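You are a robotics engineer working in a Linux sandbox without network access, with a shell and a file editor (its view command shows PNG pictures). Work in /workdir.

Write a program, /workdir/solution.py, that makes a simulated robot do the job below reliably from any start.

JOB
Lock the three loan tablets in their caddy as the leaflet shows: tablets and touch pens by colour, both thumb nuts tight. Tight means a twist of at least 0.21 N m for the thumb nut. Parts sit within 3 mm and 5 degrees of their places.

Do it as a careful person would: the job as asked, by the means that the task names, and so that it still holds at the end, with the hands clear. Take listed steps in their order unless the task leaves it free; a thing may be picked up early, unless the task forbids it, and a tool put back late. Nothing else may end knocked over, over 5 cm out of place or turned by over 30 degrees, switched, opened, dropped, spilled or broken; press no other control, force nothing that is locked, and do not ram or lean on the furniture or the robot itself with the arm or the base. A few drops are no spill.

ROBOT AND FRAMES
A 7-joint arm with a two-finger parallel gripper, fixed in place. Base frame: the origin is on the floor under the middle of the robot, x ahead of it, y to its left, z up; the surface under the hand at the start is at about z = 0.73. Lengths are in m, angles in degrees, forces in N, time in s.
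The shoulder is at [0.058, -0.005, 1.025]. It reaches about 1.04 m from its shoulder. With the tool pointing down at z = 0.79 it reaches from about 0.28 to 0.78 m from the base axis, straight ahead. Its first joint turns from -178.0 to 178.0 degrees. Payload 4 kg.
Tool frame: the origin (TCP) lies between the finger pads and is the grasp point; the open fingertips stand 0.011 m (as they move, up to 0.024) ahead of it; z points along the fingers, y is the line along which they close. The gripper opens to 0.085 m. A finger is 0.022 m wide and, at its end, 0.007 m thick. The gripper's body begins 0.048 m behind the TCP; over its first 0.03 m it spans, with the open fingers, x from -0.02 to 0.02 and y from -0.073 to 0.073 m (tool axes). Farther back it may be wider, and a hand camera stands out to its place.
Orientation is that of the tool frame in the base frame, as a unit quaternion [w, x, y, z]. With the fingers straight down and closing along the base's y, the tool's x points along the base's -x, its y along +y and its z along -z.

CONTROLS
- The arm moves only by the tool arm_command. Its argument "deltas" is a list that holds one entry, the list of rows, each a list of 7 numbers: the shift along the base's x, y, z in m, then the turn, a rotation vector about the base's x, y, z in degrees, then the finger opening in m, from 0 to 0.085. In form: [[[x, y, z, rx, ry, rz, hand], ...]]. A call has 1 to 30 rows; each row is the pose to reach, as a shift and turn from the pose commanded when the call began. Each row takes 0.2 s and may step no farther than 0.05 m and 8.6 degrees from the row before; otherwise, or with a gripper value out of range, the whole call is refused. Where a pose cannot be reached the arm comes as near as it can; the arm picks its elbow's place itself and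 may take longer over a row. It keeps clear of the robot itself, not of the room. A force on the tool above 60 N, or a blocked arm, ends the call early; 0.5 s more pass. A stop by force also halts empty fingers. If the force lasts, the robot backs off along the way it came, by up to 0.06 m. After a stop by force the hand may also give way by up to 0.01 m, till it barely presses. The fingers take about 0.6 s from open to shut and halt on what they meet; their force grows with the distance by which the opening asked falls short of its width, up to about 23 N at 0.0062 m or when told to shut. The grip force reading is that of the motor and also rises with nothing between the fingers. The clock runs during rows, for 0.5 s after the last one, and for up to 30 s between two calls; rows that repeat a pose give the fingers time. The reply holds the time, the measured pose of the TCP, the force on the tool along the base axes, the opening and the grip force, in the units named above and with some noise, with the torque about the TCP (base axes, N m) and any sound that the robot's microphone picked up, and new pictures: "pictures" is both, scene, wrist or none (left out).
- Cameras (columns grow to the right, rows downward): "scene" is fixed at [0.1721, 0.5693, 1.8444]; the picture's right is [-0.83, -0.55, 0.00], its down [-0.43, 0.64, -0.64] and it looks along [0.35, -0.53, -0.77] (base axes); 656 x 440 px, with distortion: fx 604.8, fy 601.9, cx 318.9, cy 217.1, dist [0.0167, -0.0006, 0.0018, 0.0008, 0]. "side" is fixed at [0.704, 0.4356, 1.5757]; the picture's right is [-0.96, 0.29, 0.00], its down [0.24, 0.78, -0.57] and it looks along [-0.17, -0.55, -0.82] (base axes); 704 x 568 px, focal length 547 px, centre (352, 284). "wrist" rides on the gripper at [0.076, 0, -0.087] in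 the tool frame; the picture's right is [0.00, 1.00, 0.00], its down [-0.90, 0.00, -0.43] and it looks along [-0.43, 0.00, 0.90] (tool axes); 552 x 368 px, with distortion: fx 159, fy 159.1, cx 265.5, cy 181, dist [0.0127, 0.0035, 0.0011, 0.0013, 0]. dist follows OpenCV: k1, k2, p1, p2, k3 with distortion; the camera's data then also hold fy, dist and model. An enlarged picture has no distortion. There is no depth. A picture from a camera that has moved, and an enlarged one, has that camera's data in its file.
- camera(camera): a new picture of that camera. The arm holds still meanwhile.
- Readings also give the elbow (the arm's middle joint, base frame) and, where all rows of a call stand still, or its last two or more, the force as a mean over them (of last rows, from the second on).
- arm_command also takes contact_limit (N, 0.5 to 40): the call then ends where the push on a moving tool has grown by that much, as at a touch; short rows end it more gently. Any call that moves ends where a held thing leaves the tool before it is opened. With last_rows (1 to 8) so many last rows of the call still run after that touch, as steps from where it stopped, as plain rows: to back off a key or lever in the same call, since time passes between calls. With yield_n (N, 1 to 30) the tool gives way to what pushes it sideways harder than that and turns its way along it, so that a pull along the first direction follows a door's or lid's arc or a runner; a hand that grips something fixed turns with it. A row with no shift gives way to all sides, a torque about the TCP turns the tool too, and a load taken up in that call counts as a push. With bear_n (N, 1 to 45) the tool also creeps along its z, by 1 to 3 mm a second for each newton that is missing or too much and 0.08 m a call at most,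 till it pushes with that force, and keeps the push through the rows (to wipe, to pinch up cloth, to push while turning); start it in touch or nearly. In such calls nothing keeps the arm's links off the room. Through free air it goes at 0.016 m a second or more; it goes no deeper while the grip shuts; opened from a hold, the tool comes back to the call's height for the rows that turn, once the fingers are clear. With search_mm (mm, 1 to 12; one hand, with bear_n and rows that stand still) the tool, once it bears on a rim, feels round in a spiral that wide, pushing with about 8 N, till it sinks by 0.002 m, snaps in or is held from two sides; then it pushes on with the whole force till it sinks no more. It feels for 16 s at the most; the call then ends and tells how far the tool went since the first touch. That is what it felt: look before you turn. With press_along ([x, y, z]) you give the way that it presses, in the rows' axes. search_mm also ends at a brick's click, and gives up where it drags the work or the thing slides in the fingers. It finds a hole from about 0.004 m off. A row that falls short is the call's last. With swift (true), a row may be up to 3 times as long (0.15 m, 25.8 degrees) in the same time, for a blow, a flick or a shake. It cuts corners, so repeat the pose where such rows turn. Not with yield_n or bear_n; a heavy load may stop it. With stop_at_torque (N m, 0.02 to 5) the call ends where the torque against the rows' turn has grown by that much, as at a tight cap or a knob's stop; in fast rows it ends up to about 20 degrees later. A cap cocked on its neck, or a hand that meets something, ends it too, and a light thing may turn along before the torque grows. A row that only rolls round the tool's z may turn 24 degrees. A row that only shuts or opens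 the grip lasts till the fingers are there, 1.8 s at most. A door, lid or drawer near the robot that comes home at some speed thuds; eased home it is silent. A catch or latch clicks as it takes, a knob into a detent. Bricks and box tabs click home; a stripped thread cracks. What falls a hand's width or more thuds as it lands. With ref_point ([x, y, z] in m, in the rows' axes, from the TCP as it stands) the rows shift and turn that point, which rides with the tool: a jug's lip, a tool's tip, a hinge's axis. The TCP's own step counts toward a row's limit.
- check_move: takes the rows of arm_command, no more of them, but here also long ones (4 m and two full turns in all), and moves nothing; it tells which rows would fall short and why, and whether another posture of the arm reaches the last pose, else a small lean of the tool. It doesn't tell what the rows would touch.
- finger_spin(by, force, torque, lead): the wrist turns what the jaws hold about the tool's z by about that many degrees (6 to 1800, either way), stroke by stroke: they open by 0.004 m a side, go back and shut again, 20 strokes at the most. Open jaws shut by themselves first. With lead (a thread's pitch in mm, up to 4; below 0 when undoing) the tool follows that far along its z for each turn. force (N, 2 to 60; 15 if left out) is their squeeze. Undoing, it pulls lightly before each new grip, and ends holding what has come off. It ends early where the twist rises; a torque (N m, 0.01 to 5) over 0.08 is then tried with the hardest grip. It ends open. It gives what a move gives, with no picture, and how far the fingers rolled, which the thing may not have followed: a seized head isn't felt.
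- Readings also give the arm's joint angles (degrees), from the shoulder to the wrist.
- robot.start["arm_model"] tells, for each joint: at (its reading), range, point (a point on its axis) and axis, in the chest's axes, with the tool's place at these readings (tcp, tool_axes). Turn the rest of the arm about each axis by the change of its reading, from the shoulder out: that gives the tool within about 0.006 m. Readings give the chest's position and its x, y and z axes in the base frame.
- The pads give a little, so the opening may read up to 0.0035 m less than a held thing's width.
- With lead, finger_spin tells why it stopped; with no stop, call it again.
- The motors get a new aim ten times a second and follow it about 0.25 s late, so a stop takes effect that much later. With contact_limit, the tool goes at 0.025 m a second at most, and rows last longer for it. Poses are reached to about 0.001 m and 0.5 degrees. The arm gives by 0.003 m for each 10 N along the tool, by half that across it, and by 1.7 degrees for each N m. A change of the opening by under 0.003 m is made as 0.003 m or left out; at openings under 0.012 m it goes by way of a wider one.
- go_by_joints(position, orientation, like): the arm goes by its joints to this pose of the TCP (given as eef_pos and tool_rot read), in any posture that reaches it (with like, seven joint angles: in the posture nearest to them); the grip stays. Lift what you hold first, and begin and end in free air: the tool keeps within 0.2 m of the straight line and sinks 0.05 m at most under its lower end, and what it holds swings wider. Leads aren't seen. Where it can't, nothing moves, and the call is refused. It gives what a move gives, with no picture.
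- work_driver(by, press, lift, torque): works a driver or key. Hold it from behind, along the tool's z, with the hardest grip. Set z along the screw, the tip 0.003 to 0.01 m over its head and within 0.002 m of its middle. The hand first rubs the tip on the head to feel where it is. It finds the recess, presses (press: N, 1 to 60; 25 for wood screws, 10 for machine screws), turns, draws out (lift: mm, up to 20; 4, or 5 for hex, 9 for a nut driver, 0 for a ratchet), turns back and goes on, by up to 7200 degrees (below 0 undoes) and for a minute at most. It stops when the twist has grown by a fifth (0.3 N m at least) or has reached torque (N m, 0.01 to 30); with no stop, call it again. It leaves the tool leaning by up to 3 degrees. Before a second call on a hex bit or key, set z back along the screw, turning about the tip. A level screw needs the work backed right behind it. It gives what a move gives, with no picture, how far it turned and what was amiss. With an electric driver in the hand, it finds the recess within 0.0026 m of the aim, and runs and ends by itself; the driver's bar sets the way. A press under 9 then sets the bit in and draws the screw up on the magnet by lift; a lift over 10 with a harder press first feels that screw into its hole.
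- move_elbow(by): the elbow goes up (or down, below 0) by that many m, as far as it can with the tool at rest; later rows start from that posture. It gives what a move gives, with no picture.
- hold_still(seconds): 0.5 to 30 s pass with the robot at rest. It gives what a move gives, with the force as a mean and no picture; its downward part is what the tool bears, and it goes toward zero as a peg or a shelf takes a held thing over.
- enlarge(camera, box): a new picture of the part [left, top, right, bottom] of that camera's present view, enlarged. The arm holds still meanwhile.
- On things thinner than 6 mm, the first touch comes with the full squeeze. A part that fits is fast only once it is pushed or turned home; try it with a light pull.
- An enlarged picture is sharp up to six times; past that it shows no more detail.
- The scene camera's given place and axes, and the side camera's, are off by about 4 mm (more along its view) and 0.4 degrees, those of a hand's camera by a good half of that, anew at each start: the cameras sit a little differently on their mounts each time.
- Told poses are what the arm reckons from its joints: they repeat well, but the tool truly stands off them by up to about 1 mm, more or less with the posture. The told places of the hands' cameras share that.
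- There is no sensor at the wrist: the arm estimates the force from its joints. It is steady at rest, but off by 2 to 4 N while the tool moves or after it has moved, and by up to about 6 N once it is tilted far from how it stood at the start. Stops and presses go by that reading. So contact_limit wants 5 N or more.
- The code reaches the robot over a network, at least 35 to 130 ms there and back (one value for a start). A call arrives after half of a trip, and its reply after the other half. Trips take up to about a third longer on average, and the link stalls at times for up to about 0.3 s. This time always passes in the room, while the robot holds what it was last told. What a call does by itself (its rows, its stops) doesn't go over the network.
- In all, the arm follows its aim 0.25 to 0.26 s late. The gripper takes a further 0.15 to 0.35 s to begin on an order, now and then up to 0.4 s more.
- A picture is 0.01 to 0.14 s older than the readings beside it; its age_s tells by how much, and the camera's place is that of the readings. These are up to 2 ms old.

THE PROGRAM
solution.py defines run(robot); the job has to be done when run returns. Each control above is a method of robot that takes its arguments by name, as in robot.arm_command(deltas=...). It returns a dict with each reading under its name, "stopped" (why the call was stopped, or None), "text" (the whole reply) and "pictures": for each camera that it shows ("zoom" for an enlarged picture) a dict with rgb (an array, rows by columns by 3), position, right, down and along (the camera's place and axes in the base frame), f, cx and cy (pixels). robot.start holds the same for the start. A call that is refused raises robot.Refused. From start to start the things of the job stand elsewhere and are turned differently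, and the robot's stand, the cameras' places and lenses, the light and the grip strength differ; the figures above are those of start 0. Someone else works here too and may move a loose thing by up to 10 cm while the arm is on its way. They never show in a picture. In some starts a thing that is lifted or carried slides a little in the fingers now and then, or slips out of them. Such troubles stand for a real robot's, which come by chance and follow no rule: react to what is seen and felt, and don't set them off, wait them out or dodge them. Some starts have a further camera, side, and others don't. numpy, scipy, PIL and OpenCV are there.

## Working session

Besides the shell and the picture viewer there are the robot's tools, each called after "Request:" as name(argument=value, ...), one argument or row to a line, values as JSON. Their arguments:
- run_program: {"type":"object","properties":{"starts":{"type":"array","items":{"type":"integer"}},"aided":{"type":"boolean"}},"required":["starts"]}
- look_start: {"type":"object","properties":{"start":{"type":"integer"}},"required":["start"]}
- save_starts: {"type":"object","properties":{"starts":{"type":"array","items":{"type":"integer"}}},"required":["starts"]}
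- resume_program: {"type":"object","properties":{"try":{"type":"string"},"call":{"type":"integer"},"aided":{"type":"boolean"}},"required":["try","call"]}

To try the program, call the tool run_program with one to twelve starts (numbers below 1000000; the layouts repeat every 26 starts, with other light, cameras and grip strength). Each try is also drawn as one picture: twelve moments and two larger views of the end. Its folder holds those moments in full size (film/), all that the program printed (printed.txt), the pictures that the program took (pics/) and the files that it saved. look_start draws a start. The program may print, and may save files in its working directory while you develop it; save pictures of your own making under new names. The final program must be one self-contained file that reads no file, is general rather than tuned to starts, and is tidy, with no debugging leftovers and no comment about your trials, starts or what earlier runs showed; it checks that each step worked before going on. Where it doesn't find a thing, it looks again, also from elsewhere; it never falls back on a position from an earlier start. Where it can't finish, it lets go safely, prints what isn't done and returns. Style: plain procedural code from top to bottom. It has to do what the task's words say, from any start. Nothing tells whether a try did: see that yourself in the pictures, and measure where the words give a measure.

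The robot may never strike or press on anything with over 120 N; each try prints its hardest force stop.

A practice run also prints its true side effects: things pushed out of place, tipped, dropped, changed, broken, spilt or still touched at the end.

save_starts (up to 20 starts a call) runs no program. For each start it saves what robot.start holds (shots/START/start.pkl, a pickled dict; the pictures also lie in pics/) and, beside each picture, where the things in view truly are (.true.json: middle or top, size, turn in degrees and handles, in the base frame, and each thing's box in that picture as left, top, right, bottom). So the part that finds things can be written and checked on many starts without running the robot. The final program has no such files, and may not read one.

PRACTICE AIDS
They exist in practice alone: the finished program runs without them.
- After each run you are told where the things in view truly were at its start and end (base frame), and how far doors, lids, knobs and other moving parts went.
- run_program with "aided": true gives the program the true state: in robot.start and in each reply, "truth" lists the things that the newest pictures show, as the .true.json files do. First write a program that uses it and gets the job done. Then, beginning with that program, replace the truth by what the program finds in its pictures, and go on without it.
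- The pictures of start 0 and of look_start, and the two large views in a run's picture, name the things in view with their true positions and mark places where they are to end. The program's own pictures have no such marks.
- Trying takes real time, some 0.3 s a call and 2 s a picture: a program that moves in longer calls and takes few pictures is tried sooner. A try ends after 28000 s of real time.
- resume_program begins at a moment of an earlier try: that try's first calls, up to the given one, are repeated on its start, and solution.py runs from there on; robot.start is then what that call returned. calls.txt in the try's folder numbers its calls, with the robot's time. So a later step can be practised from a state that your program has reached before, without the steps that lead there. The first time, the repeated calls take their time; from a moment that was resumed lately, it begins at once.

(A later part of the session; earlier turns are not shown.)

```bash
cd /workdir && cat src/e_motion.py && cat runs/060_start111/dev.txt | head -30 && cat runs/060_start111/calls.txt | head
```

```text
# ------------------------------------------------------------------------------------------ moving

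def posture(tool):
    """The joint angles for a pose of the tool with the elbow on top, or None if it is out of easy reach."""
    wrist = apply(tool, (0, 0, -HAND))
    span = norm(wrist - SHOULDER)
    if not 0.275 < span < 0.725:
        return None
    rise = np.arcsin((wrist[2] - SHOULDER[2]) / span) + np.arccos((UPPER_ARM ** 2 + span ** 2 - FOREARM ** 2) / (2 * UPPER_ARM * span))
    shoulder = 90 - np.degrees(rise)
    elbow = np.degrees(np.arccos((span ** 2 - UPPER_ARM ** 2 - FOREARM ** 2) / (2 * UPPER_ARM * FOREARM)))
    hand = pose(yaw=bearing(wrist), pitch=shoulder + elbow).T @ tool
    swivel, bend, roll = np.degrees([np.arctan2(-hand[1, 2], hand[0, 2]), np.arccos(hand[2, 2]), np.arctan2(hand[2, 1], hand[2, 0])])
    if abs(swivel) > 90:
        swivel, bend, roll = wrap(swivel + 180), -bend, wrap(roll + 180)
    if not -50 < bend < 110 or abs(roll) > 170:
        return None
    return [bearing(wrist), shoulder, 0.0, elbow, swivel, bend, roll]


def body(kind=None, hold=None):
    """Points of the gripper and of a part in it, by default the one that it holds, in the tool's frame."""
    if kind is None and world.held is None:
        return gripper_points(world.opening)
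    if kind is None:
        kind, hold = world.held.kind, world.hold
    return np.vstack([gripper_points(kind.opening), corners(inv(hold), kind.size)])


def lifted(tool, points):
    """The pose raised until the points pass over everything, leaned towards the robot if its reach asks for it."""
    placed_points = apply(tool, points)
    foot = placed_points[placed_points[:, 2] < placed_points[:, 2].min() + 0.001].mean(0)
    pivot = pose(*foot, bearing(foot))
    for lean in range(0, 31, 3):
        leaned = pivot @ pose(pitch=-lean) @ inv(pivot) @ tool
        leaned = raised(leaned, max(0, CLEAR - apply(leaned, points)[:, 2].min()))
        if posture(leaned) is not None:
            return leaned
    return raised(tool, max(0, CLEAR - foot[2]))


def room(tool):
    """How far, up to 0.02, the gripper keeps from the furniture in a pose; below nought if out of reach."""
    return -1.0 if posture(tool) is None else min(0.02, clearance(apply(tool, body()), furniture()))


def note(reply):
    """Keeps the readings of a reply."""
    world.tool = pose(*reply["eef_pos"])
    world.tool[:3, :3] = Rotation.from_quat(np.roll(reply["tool_rot"], -1)).as_matrix()
    world.gap, world.joints = reply["finger_gap"], reply["joint angles"]
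    return reply


def turn_between(start, end):
    return Rotation.from_matrix(end[:3, :3] @ start[:3, :3].T).as_rotvec(degrees=True)


def blend(start, end, share):
    frame = shifted(start, share * (end - start)[:3, 3])
    frame[:3, :3] = Rotation.from_rotvec(share * turn_between(start, end), degrees=True).as_matrix() @ start[:3, :3]
    return frame


def send(poses, bound=False, **options):
    """One call of the arm through these poses; tells why it was stopped, if it was.

    Half of what the tool then misses is made up for in the next call, unless it is bound by something."""
    rows = [[*(frame - world.aim)[:3, 3], *turn_between(world.aim, frame), world.opening] for frame in poses]
    reply = note(world.robot.arm_command(deltas=[np.array(rows).tolist()], **options))
    bound = bound or world.held is not None and world.held.seated
    world.aim = world.tool if reply["stopped"] or "bear_n" in options else blend(poses[-1], world.tool, 0 if bound else 0.5)
    return reply["stopped"]


def glide(path, step, **options):
    """Takes the tool along a path, given as a function from 0 to 1, starting and ending softly."""
    samples = [path(share) for share in np.linspace(0, 1, 13)]
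    rows = 1.6 * 12 * max(max(norm((end - start)[:3, 3]) / step, norm(turn_between(start, end)) / 7.5)
                          for start, end in zip(samples, samples[1:]))
    calls = int(rows / 28) + 1
    shares = (1 - np.cos(np.linspace(0, np.pi, int(rows / calls) + 3)[1:])) / 2
    for call in range(calls):
        stopped = send([path((call + share) / calls) for share in (*shares, 1)], **options)
        if stopped:
            return stopped
    return None


def arc(start, end, inward=0.0):
    """The path between two poses round the robot, with the wrist turning the way that it can."""
    ends = [np.array([bearing(frame[:3, 3]), radius(frame[:3, 3]), frame[2, 3], wrap(heading(frame) - bearing(frame[:3, 3]))])
            for frame in (start, end)]
    attitudes = [pose(yaw=-heading(frame)) @ shifted(frame, -frame[:3, 3]) for frame in (start, end)]

    def path(share):
        angle, distance, height, turn = ends[0] + share * (ends[1] - ends[0])
        place = SHOULDER + (distance - inward * np.sin(np.pi * share)) * direction(angle)
        return pose(*place[:2], height, angle + turn) @ blend(*attitudes, share)

    return path


def move(target, step=0.03, inward=0.0, **options):
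    """Moves through free air."""
    for bulge in (inward, 0.0):
        stopped = glide(arc(world.aim, target, bulge), step, **options)
        if stopped:
            raise Setback(f"the arm was stopped on its way ({stopped})")
        if norm((world.tool - target)[:3, 3]) < 0.002 and norm(turn_between(world.tool, target)) < 1.5:
            return
    if norm((world.tool - target)[:3, 3]) > 0.005 or norm(turn_between(world.tool, target)) > 3:
        raise Setback("the arm fell short of its pose")


def best_route(stops):
    """The legs between some poses, each bulging as gives it most room, and the least room on them."""
    legs = [max((Record(end=end, inward=inward, room=min(room(arc(start, end, inward)(share)) for share in np.linspace(0.1, 0.9, 9)))
                 for inward in (0, 0.04, 0.08, -0.04, 0.14, -0.1)), key=lambda leg: leg.room) for start, end in zip(stops, stops[1:])]
    return Record(legs=legs, room=min(leg.room for leg in legs))


def travel(target):
    """Goes up, across above everything and down to a pose; with the tool upright on the way, if only that is in reach."""
    start, end = lifted(world.aim, body()), lifted(target, body())
    route = best_route([start, end])
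    if route.room < 0:
        between = [lifted(pose(*frame[:3, 3]) @ tool_down(heading(frame)), body()) for frame in (start, end)]
        route = max(route, best_route([start, *between, end]), key=lambda route: route.room)
    if start[2, 3] > world.aim[2, 3] + 0.002:
        move(start)
    for leg in route.legs:
        move(leg.end, inward=leg.inward)
    if end[2, 3] > target[2, 3] + 0.0005:
        move(target, 0.02)


def set_fingers(opening):
    world.opening = opening
    return send([world.aim] * 3)


def high_pose(angle, distance=0.42, tilt=25):
    return pose(*(SHOULDER + distance * direction(angle))[:2], 1.17) @ tool_down(angle, tilt)


def straighten_arm():
    """Brings the empty hand high up, with the elbow on top and the wrist in the middle of its range."""
    with suppress(Setback):
        move(raised(world.aim, np.clip(1.1 - world.aim[2, 3], 0, CLEAR + 0.06 - apply(world.aim, body())[:, 2].min()).clip(0)))
    target = high_pose(bearing(world.tool[:3, 3]), tilt=10)
    orientation = np.roll(Rotation.from_matrix(target[:3, :3]).as_quat(), 1)
    note(world.robot.go_by_joints(position=target[:3, 3].tolist(), orientation=orientation.tolist(), like=posture(target)))
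    world.aim = world.tool


def look_at(point, yaw=None, tilt=10, height=1.06):
    """Takes the camera as nearly over a point as the arm can."""
    angle = bearing(point)
    turn = 0 if yaw is None else wrap(2 * (yaw - angle)) / 2
    if world.held is None:
        world.opening, tilts = WIDE, (tilt, -10, 0, 20, 30, 40)
    else:
        tilts = (np.degrees(np.arcsin(world.hold[2, 0])),)
    choices = product((0, 0.03, 0.06, 0.1, 0.15, 0.2, -0.04, -0.08, -0.14), tilts, (1, 0.5, 0))
    for back, slope, share in sorted(choices, key=lambda choice: 900 * abs(choice[0]) + abs(choice[1] - tilt) - choice[2] * abs(turn)):
        camera = pose(*(point - back * direction(angle))[:2], height)
        tool = camera @ tool_down(angle + share * turn, slope) @ pose(*-CAMERA_MOUNT[:3, 3])
        tool = raised(tool, max(0, CLEAR - apply(tool, body())[:, 2].min()))
        if room(tool) >= 0.02:
            return travel(tool)
    raise Setback("the camera cannot be brought over the place")


   1.3 PRINT Looking again, as it found no way there; nothing moved
   2.5 PRINT Looking again, as it found no way there; nothing moved
   5.0 PRINT Stopped at it found no way there; nothing moved.
   5.0 PRINT Not done: divider, divider, divider, divider, pink tablet, teal tablet, yellow tablet, pink touch pen, teal touch pen, yellow touch pen, sleeve, sleeve, lock bar, thumb nut, thumb nut
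   5.0 END
1 0.1 s camera
2 1.3 s arm_command
3 2.5 s arm_command
4 3.8 s arm_command
5 5.0 s arm_command
```

```bash
cd /workdir && cat src/g_steps.py
```

```text
# ---------------------------------------------------------------------------------- choosing a grip

def grip_poses(kind, tilt, depth, offset, lean):
    """The tool in a part's frame as it takes the part, and once the part has lined up with the pads."""
    sine = np.sin(np.radians(tilt))
    anchor = -0.012 * sine          # the point of the fingertip's edge that is over the offset
    height = kind.size[2] - depth + PAD * abs(sine) + anchor * sine + kind.opening / 2 * abs(np.sin(np.radians(lean)))
    return [pose(offset, 0, height) @ tool_down(0, tilt, roll) @ pose(-anchor, 0, -FINGERTIP) for roll in (lean, 0)]


def promise(goal):
    """How much is to be hoped for from a pose for the tool or a part, given how often the like of it was just tried in vain."""
    return 0.4 ** sum(norm((goal - other)[:3, 3]) < 0.012 and norm(turn_between(goal, other)) < 20 for other in world.tried)


def ease(kind, frame, hold, rise, solids):
    """Rates a grip on a part that is to rise straight up from a pose.

    The rating is the room round the gripper in mm, up to 4, less a little for an awkward arm."""
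    low, high = frame @ hold, raised(frame @ hold, rise)
    joints = posture(low)
    if joints is None or posture(high) is None:
        return -np.inf
    top = lifted(high, body(kind, hold))
    lean = norm(turn_between(high, top))
    if posture(top) is None:
        return -np.inf
    tools = [low] + [blend(high, top, share) for share in (0.15, 0.3, 0.5) if lean > 1]
    points = np.vstack([apply(tool, gripper_points(kind.opening)) for tool in tools])
    room_left = clearance(points, solids) * (points[:, 2].min() > world.table - 0.0005)
    return 1000 * min(room_left, 0.004) * promise(low) - (joints[6] / 170) ** 2 - max(0, 20 - joints[5]) / 50 - lean / 30


def near(solids, frame):
    return [solid for solid in solids if clearance(raised(frame, 0.05)[None, :3, 3], [solid]) < 0.32]


def ease_in_caddy(part, turn, hold, solids):
    sweep = (0, -30, -60) if part.kind is NUT else (0,)
    return min(ease(part.kind, world.base @ part.seat @ pose(yaw=turn + more), hold, part.kind.entry + 0.012, solids) for more in sweep)


def grip_choices(kind, frame):
    """Tilts, depths, offsets and leans.  A fallen pen or sleeve is taken aslant, with the corners of the pads."""
    if frame[2, 2] > 0.7:
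        return list(product((0, 8, -8, 16, -16, 24, 32, 40), kind.depths, kind.offsets, kind.leans))
    tilts = np.radians([45, 55, 65] if kind in (PEN, SLEEVE) else [])
    offsets = (PAD + 0.012 * np.sin(tilts)) * np.cos(tilts) - kind.size[1] / 2 + 0.0007
    return [(way * np.degrees(tilt), kind.depths[0] + 0.008, -way * offset, 0) for tilt, offset in zip(tilts, offsets) for way in (1, -1)]


def choose_grip(part, frame):
    """The grip that has most room on the part both in this pose and in the caddy, or None if there is none."""
    kind = part.kind
    at_start, at_seat = (near(surroundings(part), place) for place in (frame, world.base @ part.seat))

    def cost(choice):
        tilt, depth, offset, lean = choice
        return 0.015 * abs(tilt) + 3 * (1 - depth / kind.depths[0]) ** 2 + 60 * (kind.depths[0] - depth) + 35 * abs(offset) + 0.05 * abs(lean)

    best = Record(rating=-np.inf, ease=-np.inf)
    for choice in sorted(grip_choices(kind, frame), key=cost):
        if best.rating > 4 - cost(choice):
            break
        taking, hold = grip_poses(kind, *choice)
        starts = {turn: ease(kind, frame @ pose(yaw=turn), taking, DRAW_OUT, at_start) for turn in kind.turns}
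        if max(starts.values()) - cost(choice) <= best.rating or max(starts.values()) < 0.1:
            continue
        seats = {turn: ease_in_caddy(part, turn, hold, at_seat) for turn in kind.turns}
        if kind is TABLET or part.seated:
            start = seat = max(kind.turns, key=lambda turn: min(starts[turn], seats[turn]))
        else:
            start, seat = max(starts, key=starts.get), max(seats, key=seats.get)
        least = min(starts[start], seats[seat])
        if least - cost(choice) > best.rating and least >= 0.1:
            best = Record(rating=least - cost(choice), ease=least, choice=choice, start=start, seat=seat, taking=taking, hold=hold)
    return best if best.ease > 0 else None


# ------------------------------------------------------------------------------ taking and fitting

def holding(kind):
    return abs(world.gap - kind.size[1]) < 0.003


def carry_to(frame):
    """The pose of the tool that puts the held part into a pose."""
    return frame @ world.hold


def height_over(frame):
    """How far the held part is above a pose."""
    return world.tool[2, 3] - carry_to(frame)[2, 3]


def seat_of(part):
    """The pose that the held part is to have in the caddy."""
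    return world.base @ part.seat @ pose(yaw=world.grip.seat)


def close_on(frame, tool):
    """Shuts the fingers on a part, and notes by how much the tool has missed its pose in the part's frame."""
    world.hold = shifted(world.grip.hold, (inv(frame) @ world.tool - tool)[:3, 3] * [1, 0, 1])
    set_fingers(0.0)


def grasp(part, grip):
    """Grips a part, after a last look between the fingers if it stands upright."""
    kind, rise = part.kind, grip.choice[1] + 0.014
    world.opening, world.grip = kind.opening, grip
    world.tried.append(part.pose @ pose(yaw=grip.start) @ grip.taking)
    across = part.pose[:3, :3] @ direction(grip.start + 90)
    back = [0, 0, 1] - across * across[2]
    travel(shifted(part.pose @ pose(yaw=grip.start) @ grip.taking, rise * back))
    if upright(part.pose):
        view = take_view(top_of(kind, part.pose))
        found = fit_part(view, part, part.pose, blockers(view, part), 0.003, 0 if kind is DIVIDER else 0.004)
        if found.share > 0.55:
            part.pose = found.pose
        elif found.share < 0.3 and not part.seated:
            raise Setback("it is no longer where it was")
    frame = part.pose @ pose(yaw=grip.start)
    move(shifted(frame @ grip.taking, (rise - 0.008) * back), 0.005)
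    move(frame @ grip.taking, 0.004, contact_limit=8)
    close_on(frame, grip.taking)
    if world.gap < kind.size[1] - 0.003:
        raise Setback("the fingers shut on nothing")
    world.held, world.tried, part.fell = part, [], None


def lift(part):
    """Draws the held part up.  Leaning jaws are first centred on it, so that it does not jam in its slot."""
    _, depth, _, lean = world.grip.choice
    aside = 0.6 * depth * np.tan(np.radians(lean)) * (part.kind in PLATES)
    frame = part.pose @ pose(yaw=world.grip.start)
    stopped = glide(lambda share: raised(frame @ pose(0, aside * min(1, 6 * share)) @ world.grip.taking, share * DRAW_OUT), 0.005)
    if stopped or not holding(part.kind):
        raise Setback(f"it did not come up flat between the fingers ({stopped})")
    move(lifted(world.aim, body()), 0.02)


def let_go():
    """Opens the fingers a little and draws them straight up."""
    kind, world.held = world.held.kind, None
    set_fingers(kind.opening)
    move(raised(world.aim, kind.depths[0] + 0.01), 0.01)
    move(lifted(world.aim, body()))


def push(poses, **options):
    """Takes the held part through poses until it meets something; tells whether it did."""
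    stopped = send([carry_to(frame) for frame in poses], **options)
    if not holding(world.held.kind):
        raise Setback("it has left the fingers")
    return bool(stopped)


def lower(frame, step):
    """Lowers the held part towards a pose until it meets something; how far above the pose it then is."""
    glide(arc(world.aim, carry_to(frame)), step, contact_limit=8)
    if not holding(world.held.kind):
        raise Setback("it has left the fingers")
    return height_over(frame)


def wiggle_down(start, depth, across, along=0.0):
    """Lowers the held part from a pose by some depth, wiggling it so that it finds its opening."""
    phases = np.arange(1, 31) * np.pi / 3
    swell = np.minimum(1, np.minimum(phases, phases[-1] - phases) / np.pi)
    return not push([raised(start @ pose(size * along * np.cos(phase), size * across * np.sin(phase)), -depth * phase / phases[-1])
                     for phase, size in zip(phases, swell)], contact_limit=12)


def slot_in(kind, seat):
    """Puts one corner of the held plate into its slot, draws it against the slot's end and lowers the rest."""
    half, slope = kind.size[0] / 2, np.degrees(0.0056 / kind.size[0])

    def cornered(depth, shift, share=1.0):
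        return seat @ pose(shift - half, 0, SLOT_DEPTH - depth, pitch=-share * slope) @ pose(half)

    stations = [cornered(0.0035, 0.002), cornered(0.0035, -0.0022), cornered(0.011, -0.0018), cornered(0.013, 0, 0)]
    move(carry_to(cornered(-0.016, 0.002)), 0.004)
    if lower(cornered(-0.002, 0.002), 0.002) > 0.002 or not wiggle_down(cornered(-0.002, 0.002), 0.0055, 0.002):
        return
    if not push([blend(start, end, share) for start, end in zip(stations, stations[1:]) for share in np.linspace(0, 1, 8)[1:]], contact_limit=12):
        lower(seat, 0.002)


def square_up(part, stand):
    """Stands the held plate on a flat place, grips it anew and sees where its end is."""
    move(carry_to(raised(stand, 0.022)), 0.004)
    lower(stand, 0.002)
    stand = stand @ pose((inv(stand) @ world.tool @ inv(world.hold))[0, 3])
    set_fingers(part.kind.opening)
    move(stand @ world.grip.hold, 0.003)
    close_on(stand, world.grip.hold)
    if not holding(part.kind):
        raise Setback("it has left the fingers")
    frame = world.tool @ inv(world.hold)
    view = take_view(top_of(part.kind, frame)[2:], 0.02)
    frame = frame @ pose(overhang(view, part, frame, 1))
    found = fit(view, plate_end(part.kind, part.colour or "light", seen_from(view, frame), 1)[0], frame, (0.01, 0, 0, 0, 0, 0), reach=0.0015)
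    if found.support > 0.7:
        world.hold = inv(found.pose) @ world.tool
    move(raised(world.aim, 0.016), 0.004)


def insert_plate(part):
    for shift in part.kind.shifts:
        seat = seat_of(part)
        slot_in(part.kind, seat @ pose(shift))
        if height_over(seat) < part.kind.slack:
            return
        move(carry_to(raised(seat, SLOT_DEPTH + 0.022)), 0.004)
        square_up(part, raised(shifted(seat, world.base[:3, 1] * (0.009 if part.seat[1, 3] <= 0 else -0.009)), SLOT_DEPTH))
        if not track_base(0.0015):
            break
    raise Setback("it does not go into its slot")


def work_down(frame, entry):
    """Lowers the held part into a pose, wiggling it into its opening and past any ledge on the way."""
    move(carry_to(raised(frame, entry + 0.016)), 0.004)
    left = entry + 0.002 + lower(raised(frame, entry + 0.002), 0.002)
    for _ in range(2):
        if left > 0.001 and wiggle_down(raised(frame, left), min(0.006, left), 0.0015, 0.0015):
            left = lower(frame, 0.003)
    for _ in range(4):
        if world.held.kind in (SLEEVE, BAR) and world.held.kind.slack < height_over(frame) < entry - 0.005:
            push([world.aim @ inv(world.hold)] * 3, search_mm=2, bear_n=6, press_along=[0, 0, -1])
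    return height_over(frame)


def insert_peg(part):
    """Lowers a pen into its hole or a part over its post, trying along the pads where it lands on the rim."""
    kind = part.kind
    bottom = THREAD if kind is NUT else 0
    for shift in kind.shifts:
        if work_down(seat_of(part) @ pose(shift, 0, bottom), kind.entry - bottom) < kind.slack:
            return
    raise Setback("it does not go in")


def insert(part):
    """Brings the held part over its place and lowers it in."""
    for _ in range(2):
        travel(carry_to(raised(seat_of(part), part.kind.entry + 0.018)))
        if track_base(0.0015):
            break
        find_base()
        if ease_in_caddy(part, world.grip.seat, world.hold, surroundings(part)) < 0.1:
            put_back(part)
            raise Setback("the base has been moved to where this grip does not do")
    (insert_plate if part.kind in PLATES else insert_peg)(part)
    part.seated, part.rise = True, np.clip(height_over(seat_of(part)), 0, THREAD) if part.kind is NUT else 0


def put_back(part):
    """Puts the held part down where it was taken from."""
    frame = part.pose @ pose(yaw=world.grip.start)
    travel(carry_to(raised(frame, DRAW_OUT + 0.01)))
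    if part.kind.name in LOOSE_PATCHES or not upright(frame):
        lower(frame, 0.002)
    else:
        for shift in (0, 0.003, -0.003, 0.006, -0.006):
            if work_down(frame @ pose(shift), RACK_TOP - RACK_FLOOR) < 0.01:
                break
    part.fell = frame[:3, 3]
    let_go()


# -------------------------------------------------------------------------------- tightening a nut

def stroke_of(part):
    """The angles between which the tool has room and reach to turn round the nut's post."""
    seat, ends = world.base @ part.seat, []
    solids = near(surroundings(part), seat)
    for way in (5, -5):
        angle = world.grip.seat
        while abs(angle - world.grip.seat) < 80 and ease(NUT, seat @ pose(yaw=angle + way), world.hold, THREAD, solids) > 0.1:
            angle += way
        ends.append(angle)
    return ends


def angle_round(seat, near_angle):
    """How the tool is turned round a post."""
    return near_angle + wrap(heading(inv(seat) @ world.aim @ inv(world.hold)) - near_angle)


def turn_round(seat, angle, height, **options):
    """Turns the tool round a post to an angle, as it goes to a height above the nut's seat.

    Tells whether the twist stopped it."""
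    start = np.array([(world.aim - carry_to(seat))[2, 3], angle_round(seat, angle)])

    def path(share):
        rise, turn = start + share * ([height, angle] - start)
        return carry_to(seat @ pose(z=rise, yaw=turn))

    stopped = glide(path, 0.03, **options)
    if stopped and "torque" not in stopped:
        raise Setback(f"the hand was stopped as it turned ({stopped})")
    if norm((world.tool @ inv(world.hold) - seat)[:2, 3]) > 0.004:
        raise Setback("the post is no longer where it was")
    return bool(stopped)


def pads_slip(seat, start):
    """Turns the nut in small steps.  If it stays behind, the pads ride over its corners and the fingers part."""
    gaps = [world.gap]
    for step in range(6, 43, 6):
        turn_round(seat, start - step, 0)
        gaps.append(world.gap)
    return (gaps - np.minimum.accumulate(gaps)).max() > 0.00055


def screw_down(part):
    """Turns the held nut down its post stroke by stroke.

    It is tight when it bears the twist, and again right at the start of the next stroke, or when it holds
    against the slipping pads of the hardest grip, which takes more.  The twist reads the worse the more the
    tool is tilted, so the limit is raised whenever it is reached by a nut that still has to be running free."""
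    seat, (start, end) = world.base @ part.seat, stroke_of(part)
    limit, borne, slipping = TIGHT + 0.4 * abs(world.hold[2, 0]), False, False
    while part.rise > -0.005:
        angle = angle_round(seat, end)
        resisted = turn_round(seat, end, max(0, part.rise - PITCH * (angle - end) / 360), stop_at_torque=limit)
        stroke = angle - angle_round(seat, end)
        part.rise -= PITCH * max(stroke, 15) / 360
        if slipping or borne and resisted and stroke < 20:
            part.tight = True
            return
        borne = resisted and part.rise < 0.002
        if resisted and not borne:
            limit += 0.1
        set_fingers(NUT.opening)
        turn_round(seat, start, max(0, part.rise))
        set_fingers(0.0)
        if not holding(NUT):
            raise Setback("it is no longer on its post")
        slipping = part.rise < 0 and not resisted and pads_slip(seat, start)
    raise Setback("it does not come tight")
```

```bash
cd /workdir && cat src/g_tumbled.py src/h_run.py
```

```text
# ------------------------------------------------------ parts that have fallen or lie out of reach

def table_top():
    return pose(), [-2, -2, 0], [2, 2, world.table]


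def scoop_of(turn, tilt, depth, offset, lean):
    """A grip on the top edge of a fallen divider: the jaws come aslant, the lower pad under the edge.

    As they shut and rise, the divider swings up on its bottom edge until it lies between the pads."""
    slant, deepest = np.radians(lean), depth + PAD * abs(np.sin(np.radians(tilt)))
    opening = max(DIVIDER.opening, (0.006 + deepest * np.sin(slant)) / np.cos(slant))
    edge, tool = pose(offset, 0, DIVIDER.size[2]), pose(z=-depth) @ tool_down(turn, tilt) @ pose(z=-FINGERTIP)
    taking = edge @ pose(0, DIVIDER.size[1] / 2, roll=lean) @ pose(0, 0.0012 - opening / 2) @ tool
    return Record(opening=round(opening, 3), lean=lean, deepest=deepest, taking=taking, hold=pose(yaw=turn) @ edge @ tool, seat=None)


def scoop_path(frame, grip, share):
    """The tool on its way in (share from -1 to 0) and on its way up (0 to 1)."""
    if share < 0:
        return shifted(frame @ grip.taking, -share * (grip.deepest + 0.006) * (frame @ pose(roll=grip.lean))[:3, 2])
    swing = apply(pose(roll=share * grip.lean), (0, 0, 0.075)) - (0, 0, 0.075)
    return raised(shifted(frame @ grip.taking, frame[:3, :3] @ swing * [0.8, 0.8, 1]), 0.004 * share)


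def choose_scoop(part):
    """The best grip by which a fallen divider can be stood on the rack, with the grip that it gets there, or None."""
    frame, stand = part.pose, world.rack @ pose(0, RACK_DIVIDERS[0] - 0.01, RACK_TOP)
    solids, at_stand = near(surroundings(part), frame) + [table_top()], near(surroundings(part), stand)
    overhanging = [offset for offset in np.arange(-6, 7) * 0.011
                   if clearance(apply(frame, [(offset + side, 0.007, DIVIDER.size[2] - 0.002) for side in (-PAD, PAD)]), solids) > 0.001]
    next_grip = choose_grip(part, stand) if overhanging else None
    if next_grip is None:
        return None
    stand = stand @ pose(yaw=next_grip.start)

    def cost(choice):
        _, tilt, depth, offset, lean = choice
        return 0.02 * abs(tilt) + 250 * (0.013 - depth) + 25 * abs(offset) + 0.01 * lean

    slope = np.degrees(np.arcsin(frame[2, 2]))
    leans = [lean for lean in (0, 20, 40, 50, 58) if 30 < slope + lean < 110]
    best = None
    for choice in sorted(product((0, 180), range(-32, 33, 8), (0.013, 0.009), overhanging, leans), key=cost):
        if best is not None and best.rating > 4 - cost(choice):
            break
        grip = scoop_of(*choice)
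        tools = [scoop_path(frame, grip, share) for share in (0, -1, 0.5, 1)]
        if any(posture(tool) is None for tool in tools) or clearance(apply(tools[0], gripper_points(grip.opening)[::5]), solids) < 0.001:
            continue
        points = np.vstack([apply(tool, gripper_points(grip.opening)) for tool in tools])
        grip.ease = 1000 * min(clearance(points, solids), 0.004) * promise(tools[0])
        grip.rating, grip.stand, grip.next, grip.choice = grip.ease - cost(choice), stand, next_grip, choice
        if grip.ease > 1 and (best is None or grip.rating > best.rating) and ease(DIVIDER, stand, grip.hold, DRAW_OUT, at_stand) > 0.1:
            best = grip
    return best


def scoop(part, grip):
    """Picks up a fallen divider and changes to the usual grip, as if it had come from the rack's outer slot."""
    frame, world.opening = part.pose, grip.opening
    world.tried.append(frame @ grip.taking)
    travel(scoop_path(frame, grip, -1))
    move(scoop_path(frame, grip, 0), 0.002, contact_limit=8)
    set_fingers(0.0)
    stopped = glide(lambda share: scoop_path(frame, grip, share), 0.003, bound=True)
    move(raised(world.aim, 0.015), 0.003)
    if stopped or not holding(DIVIDER):
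        raise Setback("it did not come up between the fingers")
    world.held, world.hold, world.grip, world.tried = part, grip.hold, grip.next, []
    part.pose, part.fell = world.rack @ pose(0, RACK_DIVIDERS[0], RACK_FLOOR), None
    travel(carry_to(raised(grip.stand, 0.022)))
    square_up(part, grip.stand)


def choose_tipping(part, frame):
    """The best grip by which a nut is tipped a quarter turn: from hub up onto its rim, or from its rim upright."""
    wheel, axis = apply(frame, (0, 0, NUT_WHEEL)), frame[:3, 2]
    solids, hub_up = near(surroundings(part), frame), axis[2] < -0.7
    height, off_middle = (NUT.size[0] / 2, 0.0085) if hub_up else (NUT_WHEEL, -0.001)
    best = None
    for yaw, tilt, way in product(ANY_TURN if hub_up else [np.degrees(np.arctan2(axis[1], axis[0]))], (50, 58, 65), (1, -1)):
        level = inv(frame) @ pose(*wheel, yaw)
        tipped = pose(*wheel[:2], ground(wheel) + height, yaw, -90) @ inv(level)
        hold = level @ tool_down(90 + 90 * way, way * tilt) @ pose(way * off_middle, 0, 0.004 - FINGERTIP)
        rating = min(ease(NUT, end, hold, DRAW_OUT, solids) for end in (frame, tipped)) - 0.02 * (tilt - 50)
        if rating > (0.1 + 2 * hub_up if best is None else best.ease) and (not hub_up or choose_tipping(part, tipped)):
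            best = Record(ease=rating, choice=(tilt, 0.02, 0, 0), start=0, seat=None, stand=tipped, taking=hold, hold=hold)
    return best


def layer(part, inset, spacing, level):
    """Points all over the most level section of a part, short of its rim; level 0 is its middle and 1 its upper face."""
    size, up = np.array(part.kind.size), np.arange(3) == abs(part.pose[2, :3]).argmax()
    halves = np.maximum(size / 2 - inset, 0) * ~up
    grid = np.array(list(product(*[np.linspace(-half, half, int(2 * half / spacing + 1.99)) for half in halves])))
    return apply(part.pose, grid + (0, 0, size[2] / 2) + level * up * np.sign(part.pose[2, :3]) * size / 2)


def slide_of(part, along, across, turn):
    """The motion of the room, as a function from 0 to 1, that slides a part along and across itself and turns it."""
    axis = part.pose[:3, np.argmax(part.kind.size)]
    level = pose(*middle_of(part.kind, part.pose), np.degrees(np.arctan2(axis[1], axis[0])))
    return lambda share: level @ pose(share * along, share * across, yaw=share * turn) @ inv(level)


def choose_press(part, slide, solids):
    """The pose from which the shut fingers go down to slide a part, or None.

    For a straight way they get behind it.  Else they press on it, far back, lest its front edge catch on a slot."""
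    middle = middle_of(part.kind, part.pose)
    way = apply(slide(1), middle) - middle
    spots = [spot for spot in layer(part, 0.007, 0.015, 1)
             if all(ground(apply(slide(share), spot)) == ground(middle) for share in (0, 1))]

    def cost(choice):
        spot, turn, tilt = choice
        ahead, aside = (spot - middle) @ way, np.cross(spot - middle, way)[2]
        return (2 * ahead + abs(aside)) / (norm(way) + 0.001) + 0.0005 * abs(tilt) + 0.00003 * abs(turn)

    tilts = (0, 10, -10, 20, -20, 30)
    choices = sorted(product(spots, range(-150, 151, 30), tilts), key=cost)
    course = abs(way @ part.pose[:3, :3])
    if abs(heading(slide(1))) < 1 and course.max() > 0.99 * norm(way):
        behind = middle - way / norm(way) * (part.kind.size[course.argmax()] / 2 + 0.011) + [0, 0, 0.0035]
        turn = np.degrees(np.arctan2(way[1], way[0])) - bearing(behind)
        choices[:0] = [(behind, turn + side, tilt) for tilt, side in product(tilts, (90, -90))]
    for spot, turn, tilt in choices:
        tool = pose(*spot) @ tool_down(bearing(spot) + turn, tilt) @ pose(PAD * np.sign(tilt), 0, -FINGERTIP)
        tools = [slide(share) @ tool for share in (0, 0.5, 1)]
        if all(posture(frame) is not None and clearance(apply(frame, gripper_points(0.0)), solids) > 0.0025 for frame in tools):
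            return tool
    return None


def plan_grip(part):
    grip = choose_grip(part, part.pose)
    if grip is None and part.kind in (DIVIDER, NUT) and not upright(part.pose):
        return choose_scoop(part) if part.kind is DIVIDER else choose_tipping(part, part.pose)
    return grip


def make_room(part):
    """Slides a part by the shortest free way to where it can be gripped."""
    start, middle = part.pose, middle_of(part.kind, part.pose)
    solids, points = near(surroundings(part), start), layer(part, 0.003, 0.005, 0)
    steps = [(0, *values, *-np.array(values)) for values in ((0.02, 0.04, 0.06, 0.08, 0.11), (0.015, 0.03, 0.045, 0.06, 0.08), (15, 30, 45, 60, 90))]
    for motion in sorted(product(*steps), key=lambda motion: abs(motion[0]) + 2.5 * abs(motion[1]) + abs(motion[2]) / 350)[1:]:
        slide = slide_of(part, *motion)
        if promise(slide(1) @ start) < 1:
            continue
        if any(ground(apply(slide(1), middle) + 0.012 * direction(angle)) != ground(middle) for angle in (0, 90, 180, 270)):
            continue
        if any(clearance(apply(slide(share), points), solids) < 0.0008 for share in (1, 0.5, 0.25, 0.75, 0.12, 0.37, 0.62, 0.87)):
            continue
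        part.pose = slide(1) @ start
        grip = plan_grip(part)
        part.pose = start
        tool = choose_press(part, slide, solids) if grip is not None and grip.ease > 2.5 else None
        if tool is not None:
            world.opening = 0.0
            world.tried.append(slide(1) @ start)
            travel(raised(tool, 0.015))
            glide(arc(world.aim, raised(tool, -0.004)), 0.002, bound=True)
            glide(lambda share: raised(slide(share) @ tool, -0.004), 0.003, bound=True, contact_limit=25)
            part.pose = world.tool @ inv(tool) @ start
            return move(raised(world.aim, 0.03), 0.005)
    raise Setback("there is no room or reach to grip it")


# ------------------------------------------------------------------------------------------ the job

def parts_of(kind):
    return [part for part in world.parts if part.kind is kind]


def name_of(part):
    return f"{part.colour} {part.kind.name}" if part.colour else part.kind.name


def is_done(part):
    """Whether a part sits upright in its seat, as it was last seen, and tight if it is a nut."""
    if not part.seated or part.kind is NUT:
        return part.tight
    return norm((part.pose - world.base @ part.seat)[:2, 3]) < 0.0045


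def recover(part):
    """Gets the hand free and clear after a setback.  A plate or pen that is still held stays in the hand."""
    send([world.aim] * 3)
    if world.held is not None and (part.seated or not holding(part.kind)):
        world.held, part.fell = None, world.tool[:3, 3]
    if world.held is None and world.opening < part.kind.opening:
        set_fingers(part.kind.opening)
    with suppress(Setback):
        move(raised(world.aim, np.clip(CLEAR - apply(world.aim, body())[:, 2].min(), 0, 0.05)), 0.005)
        move(lifted(world.aim, body()), 0.02)
    if world.held is not None and part.kind.name in LOOSE_PATCHES:
        put_back(part)
    if world.held is None:
        straighten_arm()


def locate_neighbours(part):
    """Finds the other loose parts that are not known yet, so that the hand can keep clear of them."""
    for other in world.parts:
        if other.kind.name in LOOSE_PATCHES and other.pose is None and other is not part:
            with suppress(Setback):
                locate(other)


def fit_in(part):
    """Takes a part, unless it is in the hand already, and puts it into its seat.

    A nut that has turned over is only tipped, and a part that cannot be gripped is only slid clear."""
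    if world.held is None:
        grip = plan_grip(part)
        if grip is None and part.seated:
            raise Setback("there is no room or reach to grip it")
        if grip is None:
            return make_room(part)
        if part.kind is DIVIDER and grip.seat is None:
            scoop(part, grip)
        else:
            grasp(part, grip)
            if not part.seated:
                lift(part)
            elif part.kind is not NUT:
                lower(seat_of(part), 0.002)
    if world.grip.seat is None:
        part.pose = world.grip.stand
        return put_back(part)
    if not part.seated:
        insert(part)
    if part.kind is NUT:
        screw_down(part)
    let_go()


def install(part):
    """Sees to it that a part sits in its seat, whatever it takes from where the part is now."""
    trouble, searches = None, 0
    for tries_left in range(13, -1, -1):
        try:
            if trouble is not None:
                recover(part)
            trouble = None
            if world.held is None:
                if part.kind.name in LOOSE_PATCHES and not part.seated:
                    locate_neighbours(part)
                locate(part)
                if is_done(part):
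                    return
                if not upright(part.pose):
                    locate_neighbours(part)
            if tries_left:
                fit_in(part)
        except (Setback, world.robot.Refused) as setback:
            trouble, searches = setback, searches + isinstance(setback, Lost)
            print(f"{name_of(part)}: {setback}")
            if searches == 2:
                break
    raise Setback(f"{name_of(part)}: {trouble or 'it does not stay in its place'}")


def list_parts():
    """The parts in the leaflet's order, each with its seat in the caddy's frame."""
    bar_height = POST_SHOULDER + SLEEVE.size[2]
    seats = [(DIVIDER, None, pose(0, row, -SLOT_DEPTH)) for row in DIVIDER_ROWS]
    seats += [(TABLET, colour, pose(0, row, -SLOT_DEPTH)) for colour, row in COLOUR_ROWS.items()]
    seats += [(PEN, colour, pose(PEN_HOLES, row, -SLOT_DEPTH)) for colour, row in COLOUR_ROWS.items()]
    seats += [(SLEEVE, None, pose(0, row, POST_SHOULDER)) for row in POST_ROWS]
    seats += [(BAR, None, pose(z=bar_height, yaw=90))]
    seats += [(NUT, None, pose(0, row, bar_height + BAR.size[2])) for row in POST_ROWS]
    return [Record(kind=kind, colour=colour, seat=seat, pose=None, fell=None, seated=False, tight=False, rise=THREAD * (kind is NUT))
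            for kind, colour, seat in seats]


def begin(robot):
    picture = robot.camera(camera="wrist")["pictures"]["wrist"]
    note(robot.start)
    world.robot, world.aim, world.opening = robot, world.tool, WIDE
    world.camera_bias = (told_camera(picture) @ inv(CAMERA_MOUNT) - world.tool)[:3, 3]
    world.lens, world.picture_size = lens_of(picture), np.shape(picture["rgb"])[1::-1]
    world.eye, world.table, world.views, world.tried = CAMERA_MOUNT, TABLE, [], []
    world.rack = world.base = world.held = world.hold = world.grip = None
    world.parts = list_parts()


def prepare():
    """Finds the base and the rack and how the hand camera sits."""
    for attempt in range(3):
        try:
            straighten_arm()
            find_base()
            calibrate()
            return find_rack()
        except (Setback, world.robot.Refused) as setback:
            if attempt == 2:
                raise
            print(f"Looking again, as {setback}")


def stand_down():
    """Puts down what is still in the hand and takes the hand out of the way."""
    with suppress(Setback, world.robot.Refused):
        if world.held is not None:
            recover(world.held)
        if world.held is not None:
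            put_back(world.held)
    with suppress(Setback, world.robot.Refused):
        if world.held is not None:
            let_go()
        straighten_arm()


def run(robot):
    begin(robot)
    slotted = parts_of(DIVIDER) + parts_of(TABLET) + parts_of(PEN)
    try:
        prepare()
        # The tablets are checked again before the bar goes over them, and the pens at the very end.
        for part in slotted + parts_of(TABLET) + world.parts[len(slotted):] + parts_of(PEN):
            install(part)
        print("Done: the tablets are locked in their caddy.")
    except (Setback, robot.Refused) as setback:
        stand_down()
        print(f"Stopped at {setback}.")
        print("Not done:", ", ".join(name_of(part) for part in world.parts if not is_done(part)))
```

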